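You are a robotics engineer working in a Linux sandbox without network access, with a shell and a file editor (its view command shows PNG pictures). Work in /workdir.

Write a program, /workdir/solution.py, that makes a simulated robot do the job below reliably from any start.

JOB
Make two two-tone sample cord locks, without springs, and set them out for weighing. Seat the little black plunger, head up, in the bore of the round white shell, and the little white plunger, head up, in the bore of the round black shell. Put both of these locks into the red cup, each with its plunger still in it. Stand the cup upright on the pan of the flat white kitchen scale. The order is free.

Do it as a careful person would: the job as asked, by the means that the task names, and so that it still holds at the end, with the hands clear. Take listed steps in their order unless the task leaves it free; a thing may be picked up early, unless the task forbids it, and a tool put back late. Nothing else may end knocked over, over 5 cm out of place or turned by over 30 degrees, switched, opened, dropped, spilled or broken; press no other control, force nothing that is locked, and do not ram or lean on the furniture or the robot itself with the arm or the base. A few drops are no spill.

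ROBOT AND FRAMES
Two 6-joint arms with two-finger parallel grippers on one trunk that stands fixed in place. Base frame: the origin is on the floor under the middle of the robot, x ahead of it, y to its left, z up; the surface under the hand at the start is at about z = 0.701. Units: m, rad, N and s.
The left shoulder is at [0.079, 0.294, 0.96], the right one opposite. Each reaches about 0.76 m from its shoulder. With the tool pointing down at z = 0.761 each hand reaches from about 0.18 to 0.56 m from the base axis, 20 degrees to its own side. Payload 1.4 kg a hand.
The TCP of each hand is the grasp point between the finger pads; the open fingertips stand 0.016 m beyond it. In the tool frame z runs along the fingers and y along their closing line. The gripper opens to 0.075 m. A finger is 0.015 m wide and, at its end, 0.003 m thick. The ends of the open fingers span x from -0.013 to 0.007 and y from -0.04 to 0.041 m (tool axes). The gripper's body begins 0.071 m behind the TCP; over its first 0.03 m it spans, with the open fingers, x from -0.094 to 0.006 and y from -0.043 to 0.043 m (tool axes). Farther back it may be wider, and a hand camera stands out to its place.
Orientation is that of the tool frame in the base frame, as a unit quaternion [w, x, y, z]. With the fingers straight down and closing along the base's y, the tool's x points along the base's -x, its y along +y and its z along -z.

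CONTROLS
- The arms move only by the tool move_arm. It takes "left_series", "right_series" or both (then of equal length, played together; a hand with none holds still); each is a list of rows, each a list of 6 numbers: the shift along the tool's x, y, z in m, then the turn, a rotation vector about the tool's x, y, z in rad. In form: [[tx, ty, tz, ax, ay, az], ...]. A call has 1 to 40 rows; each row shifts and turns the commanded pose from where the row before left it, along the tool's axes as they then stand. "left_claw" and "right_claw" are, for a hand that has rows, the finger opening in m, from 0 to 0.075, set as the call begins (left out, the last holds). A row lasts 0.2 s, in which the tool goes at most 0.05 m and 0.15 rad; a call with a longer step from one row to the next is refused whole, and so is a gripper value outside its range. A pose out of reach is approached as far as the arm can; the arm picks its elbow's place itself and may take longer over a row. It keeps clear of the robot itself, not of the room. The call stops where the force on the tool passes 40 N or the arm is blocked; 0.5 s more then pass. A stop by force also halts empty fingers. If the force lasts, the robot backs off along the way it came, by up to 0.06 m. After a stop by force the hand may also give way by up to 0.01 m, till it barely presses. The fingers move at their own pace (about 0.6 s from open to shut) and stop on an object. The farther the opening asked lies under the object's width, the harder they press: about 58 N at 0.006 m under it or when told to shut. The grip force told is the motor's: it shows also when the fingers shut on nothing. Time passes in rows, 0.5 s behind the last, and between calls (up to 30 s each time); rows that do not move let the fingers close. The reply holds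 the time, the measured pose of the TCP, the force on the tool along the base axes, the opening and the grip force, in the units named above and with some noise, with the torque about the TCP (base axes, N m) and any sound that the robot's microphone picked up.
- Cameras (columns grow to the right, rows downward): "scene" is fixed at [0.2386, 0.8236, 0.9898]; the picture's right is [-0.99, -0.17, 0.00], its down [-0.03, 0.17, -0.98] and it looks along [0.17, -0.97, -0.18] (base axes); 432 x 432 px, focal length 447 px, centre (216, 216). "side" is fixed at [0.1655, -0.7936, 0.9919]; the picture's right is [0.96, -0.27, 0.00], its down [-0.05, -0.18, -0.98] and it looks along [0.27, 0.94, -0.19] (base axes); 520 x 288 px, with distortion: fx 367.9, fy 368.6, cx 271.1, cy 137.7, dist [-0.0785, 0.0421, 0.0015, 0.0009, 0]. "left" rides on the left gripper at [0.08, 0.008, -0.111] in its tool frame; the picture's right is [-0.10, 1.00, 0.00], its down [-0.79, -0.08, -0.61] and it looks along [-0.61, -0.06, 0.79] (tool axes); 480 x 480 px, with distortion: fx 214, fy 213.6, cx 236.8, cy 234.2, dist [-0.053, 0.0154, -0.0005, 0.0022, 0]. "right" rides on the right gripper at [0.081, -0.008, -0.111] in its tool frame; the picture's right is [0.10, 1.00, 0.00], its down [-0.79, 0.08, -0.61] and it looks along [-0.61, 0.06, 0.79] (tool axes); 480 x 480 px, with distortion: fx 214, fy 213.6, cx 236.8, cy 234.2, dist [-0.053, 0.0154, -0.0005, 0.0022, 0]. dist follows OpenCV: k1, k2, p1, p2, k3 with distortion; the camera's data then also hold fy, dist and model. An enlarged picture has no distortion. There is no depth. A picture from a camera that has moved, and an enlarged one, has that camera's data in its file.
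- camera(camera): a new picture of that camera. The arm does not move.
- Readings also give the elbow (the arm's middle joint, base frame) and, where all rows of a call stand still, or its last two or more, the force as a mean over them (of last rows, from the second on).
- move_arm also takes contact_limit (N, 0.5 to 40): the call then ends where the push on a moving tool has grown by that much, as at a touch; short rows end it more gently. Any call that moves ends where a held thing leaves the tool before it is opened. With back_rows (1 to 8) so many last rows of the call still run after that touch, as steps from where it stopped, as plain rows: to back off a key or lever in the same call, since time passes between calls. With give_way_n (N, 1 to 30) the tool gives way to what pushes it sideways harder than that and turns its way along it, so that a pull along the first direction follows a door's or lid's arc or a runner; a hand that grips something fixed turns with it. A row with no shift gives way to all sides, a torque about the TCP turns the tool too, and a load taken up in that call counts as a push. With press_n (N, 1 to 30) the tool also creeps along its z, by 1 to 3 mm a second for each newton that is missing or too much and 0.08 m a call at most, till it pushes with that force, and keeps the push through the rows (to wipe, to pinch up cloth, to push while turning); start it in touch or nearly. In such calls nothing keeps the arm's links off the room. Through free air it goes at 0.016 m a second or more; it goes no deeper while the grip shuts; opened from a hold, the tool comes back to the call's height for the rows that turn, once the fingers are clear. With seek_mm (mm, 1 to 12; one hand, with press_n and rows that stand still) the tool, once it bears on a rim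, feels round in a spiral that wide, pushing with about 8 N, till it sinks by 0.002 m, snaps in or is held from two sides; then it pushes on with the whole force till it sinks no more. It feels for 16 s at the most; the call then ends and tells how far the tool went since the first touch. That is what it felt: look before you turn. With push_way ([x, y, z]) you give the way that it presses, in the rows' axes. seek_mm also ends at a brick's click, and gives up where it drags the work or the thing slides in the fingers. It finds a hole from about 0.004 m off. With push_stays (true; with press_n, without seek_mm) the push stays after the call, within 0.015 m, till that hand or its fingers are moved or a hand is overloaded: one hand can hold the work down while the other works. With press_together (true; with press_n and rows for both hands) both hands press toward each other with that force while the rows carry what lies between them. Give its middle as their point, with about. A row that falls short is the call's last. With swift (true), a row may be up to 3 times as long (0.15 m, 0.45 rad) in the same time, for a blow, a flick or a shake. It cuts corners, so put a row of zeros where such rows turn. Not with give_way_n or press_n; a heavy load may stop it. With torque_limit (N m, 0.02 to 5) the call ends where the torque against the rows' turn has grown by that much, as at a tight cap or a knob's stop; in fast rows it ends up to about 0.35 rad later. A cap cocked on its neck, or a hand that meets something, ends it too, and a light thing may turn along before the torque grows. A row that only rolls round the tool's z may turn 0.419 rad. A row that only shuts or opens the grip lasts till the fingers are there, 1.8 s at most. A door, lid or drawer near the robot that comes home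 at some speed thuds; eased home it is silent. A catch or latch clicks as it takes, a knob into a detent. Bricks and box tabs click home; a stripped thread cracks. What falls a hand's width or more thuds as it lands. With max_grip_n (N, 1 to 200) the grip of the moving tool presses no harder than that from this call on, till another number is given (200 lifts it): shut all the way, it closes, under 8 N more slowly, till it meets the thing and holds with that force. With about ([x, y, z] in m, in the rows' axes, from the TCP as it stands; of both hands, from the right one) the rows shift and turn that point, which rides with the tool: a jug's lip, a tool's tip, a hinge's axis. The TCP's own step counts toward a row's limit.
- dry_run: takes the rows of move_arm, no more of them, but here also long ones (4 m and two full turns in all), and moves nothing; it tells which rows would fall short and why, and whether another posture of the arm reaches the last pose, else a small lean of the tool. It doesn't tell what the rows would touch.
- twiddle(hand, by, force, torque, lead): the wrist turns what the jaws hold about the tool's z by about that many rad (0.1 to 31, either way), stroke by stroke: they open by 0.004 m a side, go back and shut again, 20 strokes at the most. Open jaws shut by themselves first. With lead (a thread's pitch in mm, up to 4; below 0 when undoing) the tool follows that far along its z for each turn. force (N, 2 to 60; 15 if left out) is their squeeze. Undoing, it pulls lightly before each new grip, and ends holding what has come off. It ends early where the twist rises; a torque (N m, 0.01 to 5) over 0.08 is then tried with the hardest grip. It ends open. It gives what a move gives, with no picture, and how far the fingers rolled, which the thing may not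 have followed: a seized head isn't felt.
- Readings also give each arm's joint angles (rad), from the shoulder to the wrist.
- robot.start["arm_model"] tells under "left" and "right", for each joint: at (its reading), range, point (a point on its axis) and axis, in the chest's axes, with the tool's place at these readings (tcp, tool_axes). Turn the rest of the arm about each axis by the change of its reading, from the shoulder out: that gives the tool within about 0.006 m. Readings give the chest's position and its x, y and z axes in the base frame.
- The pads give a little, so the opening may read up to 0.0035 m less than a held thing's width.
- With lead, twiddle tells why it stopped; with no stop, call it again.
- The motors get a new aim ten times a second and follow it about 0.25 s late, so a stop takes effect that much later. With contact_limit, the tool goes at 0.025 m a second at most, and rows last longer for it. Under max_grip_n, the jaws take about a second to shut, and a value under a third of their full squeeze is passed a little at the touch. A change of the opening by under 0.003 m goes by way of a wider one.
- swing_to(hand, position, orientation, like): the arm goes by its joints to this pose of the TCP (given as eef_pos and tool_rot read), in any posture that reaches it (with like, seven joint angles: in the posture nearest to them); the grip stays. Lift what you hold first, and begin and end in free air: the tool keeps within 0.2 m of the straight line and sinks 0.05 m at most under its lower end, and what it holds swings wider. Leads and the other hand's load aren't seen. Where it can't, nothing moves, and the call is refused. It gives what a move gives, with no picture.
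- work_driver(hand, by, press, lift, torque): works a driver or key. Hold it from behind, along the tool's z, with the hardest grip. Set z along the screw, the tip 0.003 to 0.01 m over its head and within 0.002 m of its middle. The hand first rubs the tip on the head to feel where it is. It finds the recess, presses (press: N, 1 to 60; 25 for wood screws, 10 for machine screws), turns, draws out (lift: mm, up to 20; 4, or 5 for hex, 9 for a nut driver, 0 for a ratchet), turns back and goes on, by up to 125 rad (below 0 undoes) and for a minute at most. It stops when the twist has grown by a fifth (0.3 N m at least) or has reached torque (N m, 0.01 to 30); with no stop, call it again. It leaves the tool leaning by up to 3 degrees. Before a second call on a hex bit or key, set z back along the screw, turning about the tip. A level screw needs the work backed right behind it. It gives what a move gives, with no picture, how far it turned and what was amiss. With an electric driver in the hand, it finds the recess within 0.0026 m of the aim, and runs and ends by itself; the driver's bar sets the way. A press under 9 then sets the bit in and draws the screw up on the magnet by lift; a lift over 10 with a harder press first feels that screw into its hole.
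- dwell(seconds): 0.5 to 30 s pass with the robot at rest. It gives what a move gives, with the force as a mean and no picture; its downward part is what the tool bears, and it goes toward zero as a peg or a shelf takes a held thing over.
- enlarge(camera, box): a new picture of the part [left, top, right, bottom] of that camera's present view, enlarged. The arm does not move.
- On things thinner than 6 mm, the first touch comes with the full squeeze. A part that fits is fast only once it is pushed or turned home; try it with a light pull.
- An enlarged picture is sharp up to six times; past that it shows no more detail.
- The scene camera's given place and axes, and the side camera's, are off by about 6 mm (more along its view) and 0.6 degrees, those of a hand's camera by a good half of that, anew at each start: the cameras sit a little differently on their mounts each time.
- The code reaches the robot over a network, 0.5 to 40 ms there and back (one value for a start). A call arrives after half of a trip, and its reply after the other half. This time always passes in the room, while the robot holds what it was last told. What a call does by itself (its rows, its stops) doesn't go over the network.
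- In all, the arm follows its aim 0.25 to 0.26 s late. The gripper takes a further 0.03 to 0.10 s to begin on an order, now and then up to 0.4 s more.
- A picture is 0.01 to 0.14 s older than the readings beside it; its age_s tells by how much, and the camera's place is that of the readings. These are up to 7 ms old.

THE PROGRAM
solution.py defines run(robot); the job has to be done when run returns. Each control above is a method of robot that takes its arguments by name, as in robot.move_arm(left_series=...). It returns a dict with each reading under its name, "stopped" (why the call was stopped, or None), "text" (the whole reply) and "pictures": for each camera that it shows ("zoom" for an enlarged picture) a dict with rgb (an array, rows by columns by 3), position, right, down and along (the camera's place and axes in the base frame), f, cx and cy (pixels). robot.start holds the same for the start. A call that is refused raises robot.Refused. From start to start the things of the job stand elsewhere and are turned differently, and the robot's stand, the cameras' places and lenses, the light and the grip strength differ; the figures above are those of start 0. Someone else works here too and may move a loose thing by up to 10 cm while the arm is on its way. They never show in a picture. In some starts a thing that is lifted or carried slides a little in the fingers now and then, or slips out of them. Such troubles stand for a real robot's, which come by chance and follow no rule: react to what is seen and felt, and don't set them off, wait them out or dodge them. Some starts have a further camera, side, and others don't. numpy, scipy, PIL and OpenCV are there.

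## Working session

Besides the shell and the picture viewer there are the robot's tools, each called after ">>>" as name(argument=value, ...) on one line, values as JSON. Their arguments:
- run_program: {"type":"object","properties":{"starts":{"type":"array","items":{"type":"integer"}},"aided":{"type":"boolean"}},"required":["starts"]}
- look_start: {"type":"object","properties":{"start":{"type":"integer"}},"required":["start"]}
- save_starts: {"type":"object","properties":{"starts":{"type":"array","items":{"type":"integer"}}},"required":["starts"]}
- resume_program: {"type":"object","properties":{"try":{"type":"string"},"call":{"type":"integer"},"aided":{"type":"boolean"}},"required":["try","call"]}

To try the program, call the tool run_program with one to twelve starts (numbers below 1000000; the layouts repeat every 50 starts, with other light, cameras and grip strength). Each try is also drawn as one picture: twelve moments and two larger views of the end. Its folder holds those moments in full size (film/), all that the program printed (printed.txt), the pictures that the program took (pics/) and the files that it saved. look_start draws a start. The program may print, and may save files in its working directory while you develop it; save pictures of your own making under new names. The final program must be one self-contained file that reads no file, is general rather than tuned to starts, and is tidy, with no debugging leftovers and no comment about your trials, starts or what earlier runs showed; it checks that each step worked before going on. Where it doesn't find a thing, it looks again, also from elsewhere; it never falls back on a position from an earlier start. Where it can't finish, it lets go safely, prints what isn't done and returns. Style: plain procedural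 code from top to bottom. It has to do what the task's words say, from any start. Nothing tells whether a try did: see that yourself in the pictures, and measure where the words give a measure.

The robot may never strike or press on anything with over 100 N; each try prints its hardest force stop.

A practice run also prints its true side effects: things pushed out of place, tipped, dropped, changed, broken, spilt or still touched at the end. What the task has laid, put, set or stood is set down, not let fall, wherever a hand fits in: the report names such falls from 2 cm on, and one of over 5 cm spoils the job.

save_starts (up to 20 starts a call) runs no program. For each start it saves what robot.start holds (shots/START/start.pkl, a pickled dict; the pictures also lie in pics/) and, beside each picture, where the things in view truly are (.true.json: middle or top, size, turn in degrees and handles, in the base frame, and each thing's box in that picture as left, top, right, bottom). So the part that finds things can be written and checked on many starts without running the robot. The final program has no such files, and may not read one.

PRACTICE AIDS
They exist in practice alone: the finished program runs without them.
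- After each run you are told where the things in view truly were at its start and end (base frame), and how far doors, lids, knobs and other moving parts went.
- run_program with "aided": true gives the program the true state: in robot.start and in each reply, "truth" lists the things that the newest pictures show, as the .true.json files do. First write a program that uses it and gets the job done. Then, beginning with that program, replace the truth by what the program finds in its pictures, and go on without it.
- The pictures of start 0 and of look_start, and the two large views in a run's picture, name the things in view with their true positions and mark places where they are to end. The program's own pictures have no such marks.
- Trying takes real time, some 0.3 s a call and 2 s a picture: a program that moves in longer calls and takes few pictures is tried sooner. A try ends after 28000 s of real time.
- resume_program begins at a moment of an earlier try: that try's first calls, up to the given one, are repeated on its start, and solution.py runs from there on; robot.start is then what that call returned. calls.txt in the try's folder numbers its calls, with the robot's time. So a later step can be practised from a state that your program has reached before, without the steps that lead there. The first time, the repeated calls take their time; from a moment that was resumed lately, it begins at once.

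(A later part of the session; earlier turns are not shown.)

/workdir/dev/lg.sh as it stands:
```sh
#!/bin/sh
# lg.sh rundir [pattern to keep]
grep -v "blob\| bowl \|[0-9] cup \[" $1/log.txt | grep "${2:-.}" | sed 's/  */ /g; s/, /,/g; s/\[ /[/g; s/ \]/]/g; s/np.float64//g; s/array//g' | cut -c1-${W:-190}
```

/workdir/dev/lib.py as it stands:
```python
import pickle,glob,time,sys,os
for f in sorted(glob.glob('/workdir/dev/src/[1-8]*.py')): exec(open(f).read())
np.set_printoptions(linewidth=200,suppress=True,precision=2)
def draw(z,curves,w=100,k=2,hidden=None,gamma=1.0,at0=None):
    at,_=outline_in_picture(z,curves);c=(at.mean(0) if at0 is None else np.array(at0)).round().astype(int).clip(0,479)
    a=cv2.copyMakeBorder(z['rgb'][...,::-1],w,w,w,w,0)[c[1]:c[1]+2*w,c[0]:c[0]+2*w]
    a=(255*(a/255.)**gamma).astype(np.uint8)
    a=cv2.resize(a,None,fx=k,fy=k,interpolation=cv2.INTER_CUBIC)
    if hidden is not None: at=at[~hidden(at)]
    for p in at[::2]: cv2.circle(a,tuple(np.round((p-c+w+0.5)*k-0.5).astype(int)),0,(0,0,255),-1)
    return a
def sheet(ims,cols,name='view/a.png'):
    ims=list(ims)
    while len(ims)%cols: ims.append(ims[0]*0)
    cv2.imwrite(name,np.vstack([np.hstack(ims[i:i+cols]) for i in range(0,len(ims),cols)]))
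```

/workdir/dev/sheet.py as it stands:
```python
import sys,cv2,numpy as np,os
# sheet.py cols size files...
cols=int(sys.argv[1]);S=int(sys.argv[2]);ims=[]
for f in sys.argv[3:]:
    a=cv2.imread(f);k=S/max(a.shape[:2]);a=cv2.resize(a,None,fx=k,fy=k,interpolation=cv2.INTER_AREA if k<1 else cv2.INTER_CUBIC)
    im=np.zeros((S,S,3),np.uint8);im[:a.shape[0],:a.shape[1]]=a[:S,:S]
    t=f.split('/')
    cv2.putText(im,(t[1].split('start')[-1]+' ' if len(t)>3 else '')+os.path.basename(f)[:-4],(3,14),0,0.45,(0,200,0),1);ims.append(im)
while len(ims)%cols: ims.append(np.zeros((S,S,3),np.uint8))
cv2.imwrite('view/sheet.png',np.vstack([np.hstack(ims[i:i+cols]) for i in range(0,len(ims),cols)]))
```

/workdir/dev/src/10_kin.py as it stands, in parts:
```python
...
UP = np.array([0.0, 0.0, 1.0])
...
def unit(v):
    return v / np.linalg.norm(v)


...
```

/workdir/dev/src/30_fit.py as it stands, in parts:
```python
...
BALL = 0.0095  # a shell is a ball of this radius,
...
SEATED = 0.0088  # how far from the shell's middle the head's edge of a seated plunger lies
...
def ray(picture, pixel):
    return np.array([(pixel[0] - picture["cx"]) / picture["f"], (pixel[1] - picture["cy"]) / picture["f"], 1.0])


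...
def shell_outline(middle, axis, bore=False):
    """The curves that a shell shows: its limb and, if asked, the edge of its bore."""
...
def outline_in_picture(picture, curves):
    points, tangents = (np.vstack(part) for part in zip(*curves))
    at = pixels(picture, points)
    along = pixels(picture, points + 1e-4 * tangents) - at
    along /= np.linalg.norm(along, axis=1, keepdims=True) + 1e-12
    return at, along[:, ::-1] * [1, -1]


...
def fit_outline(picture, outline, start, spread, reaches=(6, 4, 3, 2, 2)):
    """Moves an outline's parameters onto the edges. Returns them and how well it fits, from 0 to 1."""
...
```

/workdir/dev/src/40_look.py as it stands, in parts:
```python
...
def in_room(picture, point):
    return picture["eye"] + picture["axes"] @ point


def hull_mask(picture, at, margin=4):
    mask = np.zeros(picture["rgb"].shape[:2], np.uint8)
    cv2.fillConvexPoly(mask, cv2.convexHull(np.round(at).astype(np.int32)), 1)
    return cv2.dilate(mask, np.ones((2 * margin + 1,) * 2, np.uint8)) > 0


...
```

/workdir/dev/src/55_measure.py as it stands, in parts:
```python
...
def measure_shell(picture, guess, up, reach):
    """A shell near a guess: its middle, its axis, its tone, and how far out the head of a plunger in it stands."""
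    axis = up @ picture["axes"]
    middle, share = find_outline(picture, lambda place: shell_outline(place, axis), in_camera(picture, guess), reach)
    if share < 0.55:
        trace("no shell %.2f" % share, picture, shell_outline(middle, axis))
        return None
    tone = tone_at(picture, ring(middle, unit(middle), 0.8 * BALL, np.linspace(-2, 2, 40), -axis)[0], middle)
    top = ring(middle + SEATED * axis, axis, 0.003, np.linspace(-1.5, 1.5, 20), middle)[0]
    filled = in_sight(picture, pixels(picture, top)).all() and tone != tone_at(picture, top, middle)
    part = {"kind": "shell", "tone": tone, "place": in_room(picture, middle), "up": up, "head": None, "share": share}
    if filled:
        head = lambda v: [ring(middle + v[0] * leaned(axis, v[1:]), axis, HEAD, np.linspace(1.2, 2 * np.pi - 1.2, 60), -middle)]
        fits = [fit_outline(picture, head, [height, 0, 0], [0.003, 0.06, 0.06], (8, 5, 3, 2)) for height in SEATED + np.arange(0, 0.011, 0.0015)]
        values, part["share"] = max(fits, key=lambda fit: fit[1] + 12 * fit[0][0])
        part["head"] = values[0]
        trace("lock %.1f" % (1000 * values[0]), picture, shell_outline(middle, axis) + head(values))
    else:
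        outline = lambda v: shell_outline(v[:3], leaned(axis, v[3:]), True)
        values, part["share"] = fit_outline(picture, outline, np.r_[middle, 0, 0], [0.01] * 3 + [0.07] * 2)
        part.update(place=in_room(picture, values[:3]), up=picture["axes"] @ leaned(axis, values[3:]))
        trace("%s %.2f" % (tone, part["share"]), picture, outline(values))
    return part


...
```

View /workdir/view/a.png

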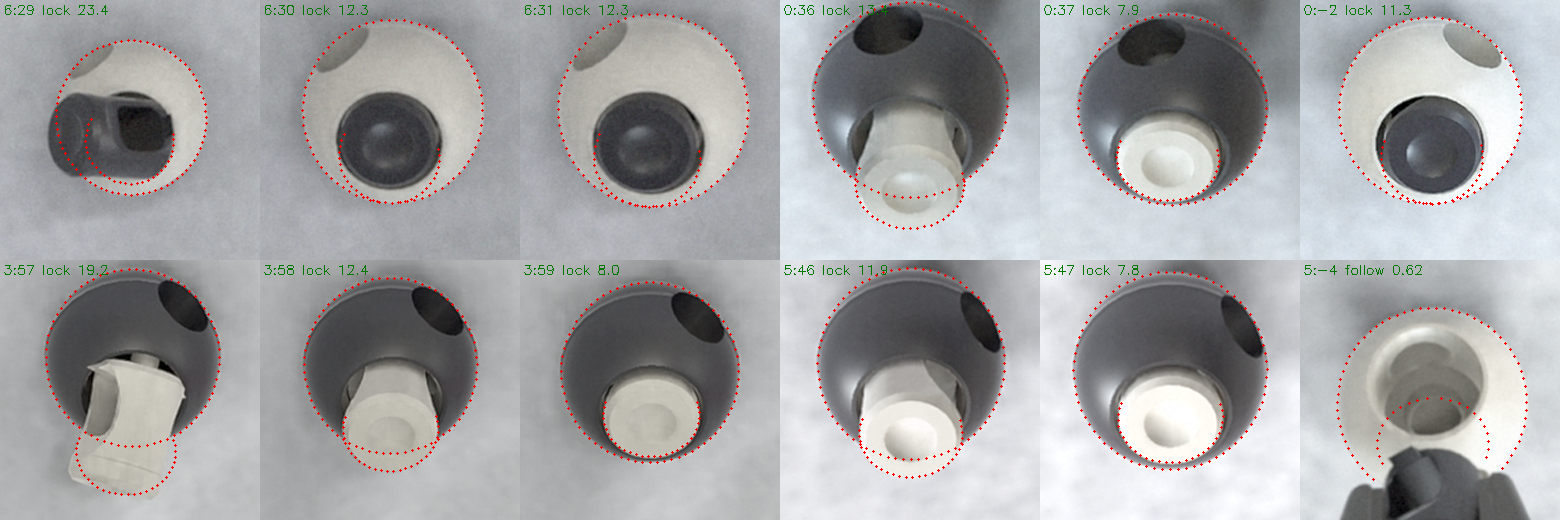

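```bash
cd /workdir; python3 - <<'E'
p='dev/src/55_measure.py';s=open(p).read()
old=s[s.index("        fits = [fit_outline(picture, head"):s.index('        part["head"] = values[0]')]
new='''        limb = outline_in_picture(picture, shell_outline(middle, axis))[0]
        inner = picture | {"open": picture["open"] & (~hull_mask(picture, limb, 3) | ndimage.binary_erosion(hull_mask(picture, limb, 0), iterations=3))}
        inner.pop("field", None)
        fits = [fit_outline(inner, head, [height, 0, 0], [0.003, 0.06, 0.06], (8, 5, 3, 2)) for height in SEATED + np.arange(0, 0.011, 0.0015)]
        values, part["share"] = max(fits, key=lambda fit: fit[1] + 12 * fit[0][0])
        FITS.append(fits)
'''
open('/tmp/m55.py','w').write(s.replace(old,new))
E
cat > dev/t20.py <<'E'
exec(open('/workdir/dev/lib.py').read());exec(open('/tmp/m55.py').read())
trace=lambda *a:None
FITS=[]
for d in sorted(glob.glob('runs/030_*')+glob.glob('runs/028_*')):
    T=pickle.load(open(d+'/trace.pkl','rb'));n=0
    for i,t in enumerate(T):
        if t['kind'].startswith('lock'):
            n+=1
            if '028' in d and n%4: continue
            p=t['picture'];at=t['at'][:150];c=(at.max(0)+at.min(0))/2;r=(at.max(0)-at.min(0)).min()/2
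            g=in_room(p,ray(p,c)*BALL*p['f']/r)
            m=measure_shell(p,g,UP,0.004)
            if m is None or m['head'] is None: print(d[-10:],i,'none');continue
            F=sorted({(round(1000*f[0][0]),round(float(f[1]),1)) for f in FITS[-1]})
            print(d[-10:],i,t['kind'][:9],m['tone'],'view %.0f'%np.degrees(np.arccos(-unit(g-p['eye'])[2])),'-> %.1f %.2f'%(1000*m['head'],m['share']),' '.join('%d:%.1f'%f for f in F))
E
python3 dev/t20.py; ls runs/030_start3/pics | head -30 | tr '\n' ' '
```

```text
028_start0 23 lock 13.3 black view 25 -> 12.8 0.84 9:0.4 10:0.5 13:0.8 16:0.1 17:0.1 20:0.1
028_start0 27 lock 14.0 black view 25 -> 13.7 0.86 8:0.3 10:0.3 11:0.5 13:0.8 14:0.9 18:0.1 19:0.1
028_start0 31 lock 13.6 black view 24 -> 12.7 0.91 9:0.4 10:0.4 12:0.7 12:0.8 13:0.9 17:0.1 19:0.1
028_start0 35 lock 8.9 black view 62 -> 8.9 0.68 9:0.7 10:0.1 12:0.1 13:0.0 15:0.1 16:0.1 18:0.1 19:0.1
028_start0 51 lock 8.8 white view 43 -> 9.2 0.73 9:0.7 12:0.0 14:0.0 15:0.1 16:0.1 18:0.0 19:0.1
028_start3 34 lock 13.0 black view 36 -> 14.1 0.89 9:0.4 11:0.4 13:0.5 14:0.9 18:0.0 19:0.0
028_start3 38 lock 12.7 black view 36 -> 13.3 0.89 9:0.4 10:0.4 11:0.4 13:0.9 14:0.9 16:0.0 18:0.0 19:0.0
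028_start3 42 lock 13.0 black view 28 -> 11.9 0.93 11:0.7 12:0.8 12:0.9 17:0.1 18:0.0 20:0.0
028_start3 46 lock 12.7 black view 36 -> 13.3 0.89 10:0.4 11:0.4 13:0.9 16:0.0 18:0.0 20:0.0
028_start3 50 lock 12.6 black view 36 -> 13.2 0.87 9:0.5 10:0.4 11:0.4 13:0.9 16:0.0 17:0.0 20:0.0
028_start3 54 lock 12.9 black view 36 -> 13.6 0.90 9:0.4 11:0.4 12:0.4 14:0.9 16:0.1 18:-0.0 20:0.0
028_start3 58 lock 12.9 black view 36 -> 14.0 0.89 8:0.3 11:0.4 14:0.9 19:0.0
028_start3 62 lock 12.9 black view 36 -> 14.0 0.90 9:0.4 11:0.4 14:0.9 18:0.0 20:0.0
028_start3 75 lock 9.2 white view 62 -> 9.2 0.66 9:0.6 9:0.7 12:0.0 13:0.0 15:0.0 16:0.0 18:0.0 20:0.0
028_start5 39 lock 14.5 black view 24 -> 12.4 0.83 8:0.4 10:0.4 12:0.8 16:0.1 17:0.1 19:0.1
028_start5 43 lock 14.7 black view 24 -> 12.5 0.83 8:0.4 12:0.8 13:0.8 16:0.1 19:0.0
028_start5 47 lock 14.1 black view 24 -> 12.2 0.88 12:0.8 12:0.9 13:0.8 16:0.1 17:0.1
028_start5 51 lock 14.5 black view 24 -> 13.0 0.82 13:0.8 14:0.3 15:0.1 18:0.0 19:0.0
028_start5 55 lock 14.5 black view 23 -> 12.4 0.83 12:0.7 12:0.8 13:0.7 13:0.8 16:0.1 18:0.1 19:0.0
028_start5 59 lock 14.5 black view 24 -> 12.4 0.81 11:0.5 12:0.8 16:0.1 18:0.1 19:0.0
030_start0 36 lock 13.4 black view 35 -> 14.1 0.84 9:0.2 10:0.3 11:0.5 14:0.8 17:0.1 19:0.1
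030_start0 37 lock 7.9 black view 35 -> 8.4 0.93 8:0.9 13:0.0 15:0.0 16:0.0 17:0.0 20:0.0
030_start0 71 lock 11.3 white view 24 -> 10.0 0.78 4:0.0 7:0.3 10:0.8 11:-0.0 13:0.2 17:0.1 20:0.0
030_start0 72 lock 10.1 white view 27 -> 10.6 0.63 1:-0.0 8:-0.0 11:0.6 15:0.1 16:0.0 17:0.3 18:0.1 19:0.1
030_start3 57 lock 19.2 black view 33 -> 18.3 0.29 9:0.2 10:0.4 12:0.3 15:0.3 16:0.3 17:0.2 18:0.3
030_start3 58 lock 12.4 black view 32 -> 12.8 0.85 10:0.5 12:0.6 12:0.7 13:0.9 16:0.1 19:-0.0 20:-0.0
030_start3 59 lock 8.0 black view 34 -> 8.2 0.97 8:1.0 14:-0.0 15:0.0 16:-0.0 18:0.0 19:0.0
030_start5 46 lock 11.9 black view 32 -> 12.3 0.90 9:0.4 11:0.5 12:0.9 16:0.1 17:0.1 20:0.0
030_start5 47 lock 7.8 black view 32 -> 8.1 0.96 6:0.4 8:0.9 8:1.0 14:-0.0 16:0.0 18:0.1 19:0.1
030_start6 29 lock 23.4 white view 19 -> 10.4 0.53 10:0.5 11:0.5 14:0.3 15:0.3 18:0.2 18:0.3 22:0.3
030_start6 30 lock 12.3 white view 27 -> 10.5 0.35 4:0.3 10:0.3 11:0.3 12:0.3 14:0.1 16:0.1 18:0.0 19:0.0
030_start6 31 lock 12.3 white view 28 -> 12.0 0.61 8:0.3 10:0.4 12:0.2 12:0.6 15:0.0 15:0.1 18:0.0 20:0.0
030_start6 32 lock 11.8 white view 28 -> 9.3 0.60 7:0.4 9:0.6 10:0.3 13:0.1 14:0.1 16:0.0 18:0.0 19:0.0
030_start6 33 lock 11.1 white view 29 -> 9.0 0.57 4:0.2 9:0.6 12:0.5 13:0.2 15:0.1 17:0.1 19:0.1
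030_start6 34 lock 11.8 white view 28 -> 8.3 0.74 8:0.7 10:0.4 11:0.3 13:0.1 14:0.1 16:0.1 18:0.1 19:0.0
000_left.json 000_left.png 000_right.json 000_right.png 000_scene.json 000_scene.png 000_side.json 000_side.png 003_zoom.json 003_zoom.png 004_zoom.json 004_zoom.png 005_zoom.json 005_zoom.png 006_zoom.json 006_zoom.png 007_zoom.json 007_zoom.png 008_zoom.json 008_zoom.png 010_zoom.json 010_zoom.png 012_zoom.json 012_zoom.png 013_zoom.json 013_zoom.png 014_zoom.json 014_zoom.png 015_zoom.json 015_zoom.png 
```

```bash
cd /workdir; python3 - <<'E'
import glob,json,cv2,numpy as np
ims=[]
for d in ('runs/030_start3','runs/030_start0','runs/030_start6'):
    W=[f for f in sorted(glob.glob(d+'/pics/*zoom.json')) if json.load(open(f))['f']<300]
    ims.append(cv2.imread(W[3][:-4]+'png'))
cv2.imwrite('view/a.png',np.hstack(ims))
E
```

```text
(no output)
```

View /workdir/view/a.png

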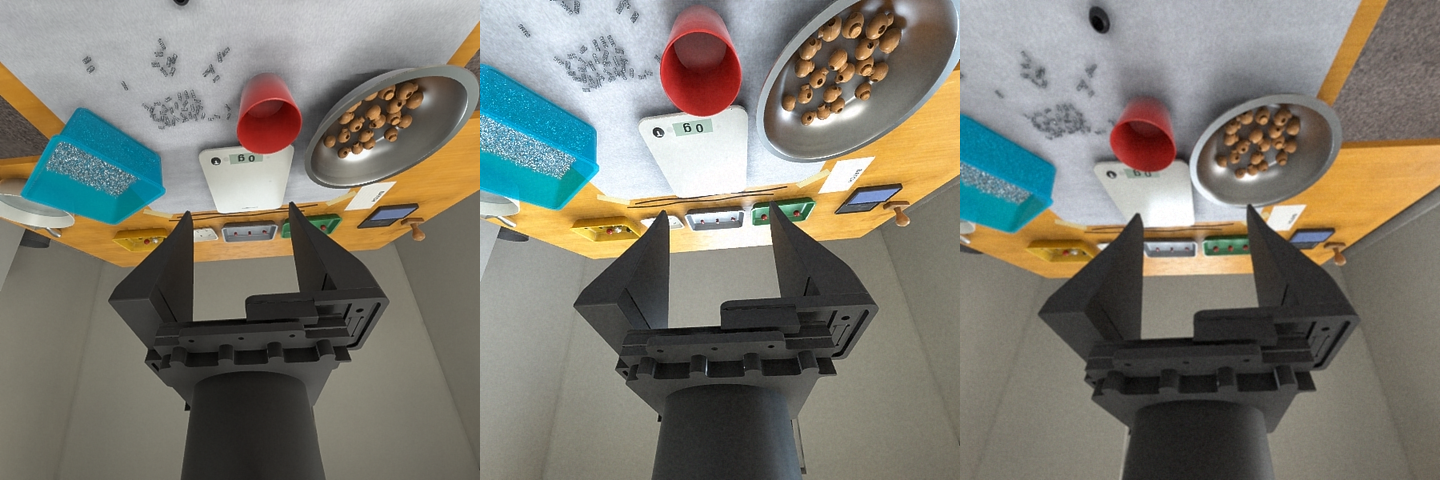

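```bash
cd /workdir; dev/lg.sh runs/030_start6 | head -14 | cut -c1-170; grep -n "" runs/030_start6/calls.txt | sed -n 18,32p; ls runs/030_start6/film; python3 dev/sheet.py 3 500 $(ls runs/030_start6/film/* | sed -n 3,5p)
```

```text
 18.6 #12 SEAT black 3.918 right 0.300
 26.1 #12 over right ('plunger','white') 0.078 [0.47 -0.13 0.71 0.24 0.3 0.]
 29.8 #12 STOP stopped in row 15 (right hand): the force on the tool passed its limit at 40 N (the readings are from after the stop); the commanded pose is now the measur
 29.8 #12 over right ('plunger','white') 0.078 [0.47 -0.13 0.71 0.24 0.3 0.]
 31.3 #13 SEAT white 0.209 left 0
 39.4 #13 over left ('plunger','black') 0.001 [0.29 -0. 0.71 -0.92 0. 0.]
 43.7 #14 over left ('plunger','black') 0.029 [0.27 -0.03 0.71 -1.01 0. 0.]
 45.6 #15 miss [4.99 -1.92 37.83] [-3.54 3.8 56.76] 0.849
 47.2 #16 miss [3.1 -2.08 6.97] [-3.84 5. 56.65] 0.784
 48.0 #17 miss [-0.29 -2.05 -2.02] [-4.18 5.87 56.54] 0.744
 48.9 #18 miss [-0.67 0.58 0.33] [-4.32 5.98 56.52] 0.766
 52.1 #18 grip 9.000 [-1.53 -1.55 -1.57]
 53.1 #18 TRUTH lifted pl[272,-13,734]/8 pl[445,-139,709]/0 sh[411,72,709]/0 re[515,93,734]/0 sh[353,225,709]/0
 53.1 #19 held [0.6 0. 19.88] [0.76 1.17 20.25 -2.49] 0.552
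18:18 15.0 s enlarge
19:19 16.5 s enlarge
20:20 16.8 s enlarge
21:21 18.6 s move_arm
22:22 18.6 s enlarge
23:23 19.9 s enlarge
24:24 26.1 s move_arm
25:25 29.8 s move_arm
26:26 31.3 s move_arm
27:27 31.3 s enlarge
28:28 31.4 s enlarge
29:29 31.4 s enlarge
30:30 39.4 s move_arm
31:31 43.7 s move_arm
32:32 43.7 s enlarge
00_0s.png
01_13s.png
02_19s.png
03_31s.png
04_46s.png
05_58s.png
06_64s.png
07_77s.png
08_88s.png
09_101s.png
10_106s.png
11_112s.png
```

View /workdir/view/sheet.png

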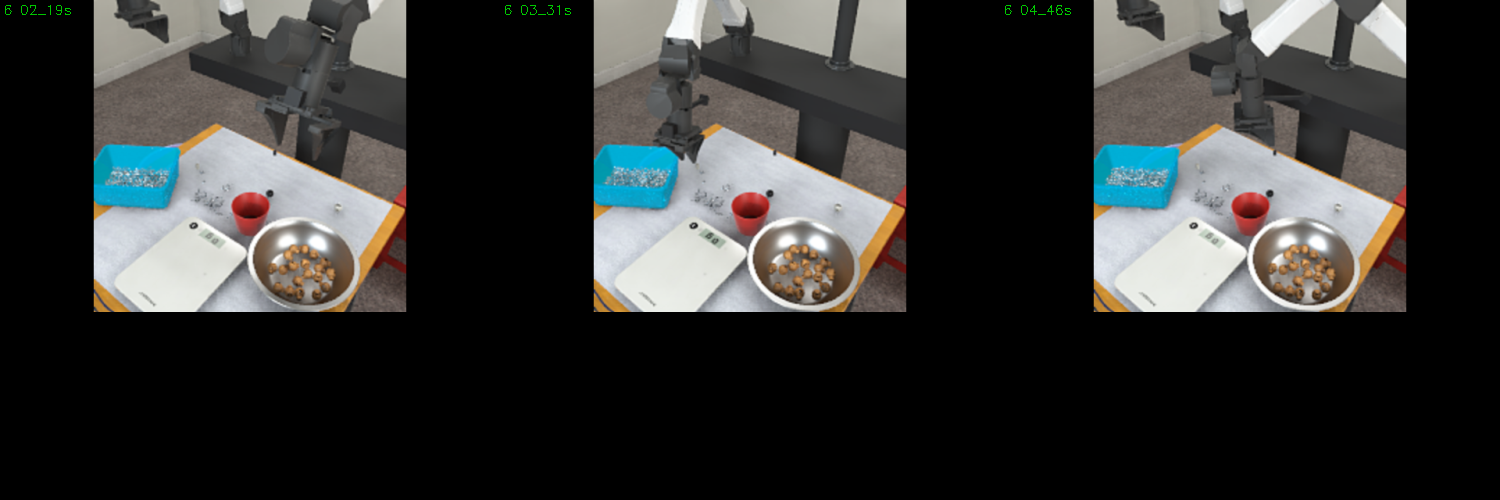

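```bash
cd /workdir; python3 - <<'E'
import pickle,cv2,numpy as np
ims=[]
for s in (0,3):
    T=pickle.load(open(f'/workdir/runs/028_start{s}/trace.pkl','rb'))
    i=[k for k,t in enumerate(T) if t['kind'].startswith('peer')][0]
    for t in T[i-1:i+1]: ims.append(cv2.resize(t['picture']['rgb'][...,::-1],(380,380),interpolation=cv2.INTER_AREA))
    p=T[i]['picture']['rgb'];print(p[240,240],p[240,120],p[100,240])
cv2.imwrite('/workdir/view/a.png',np.hstack(ims))
E
```

```text
[25  8 10] [111  65  65] [110  48  46]
[79 39 37] [78 38 38] [81 32 30]
```

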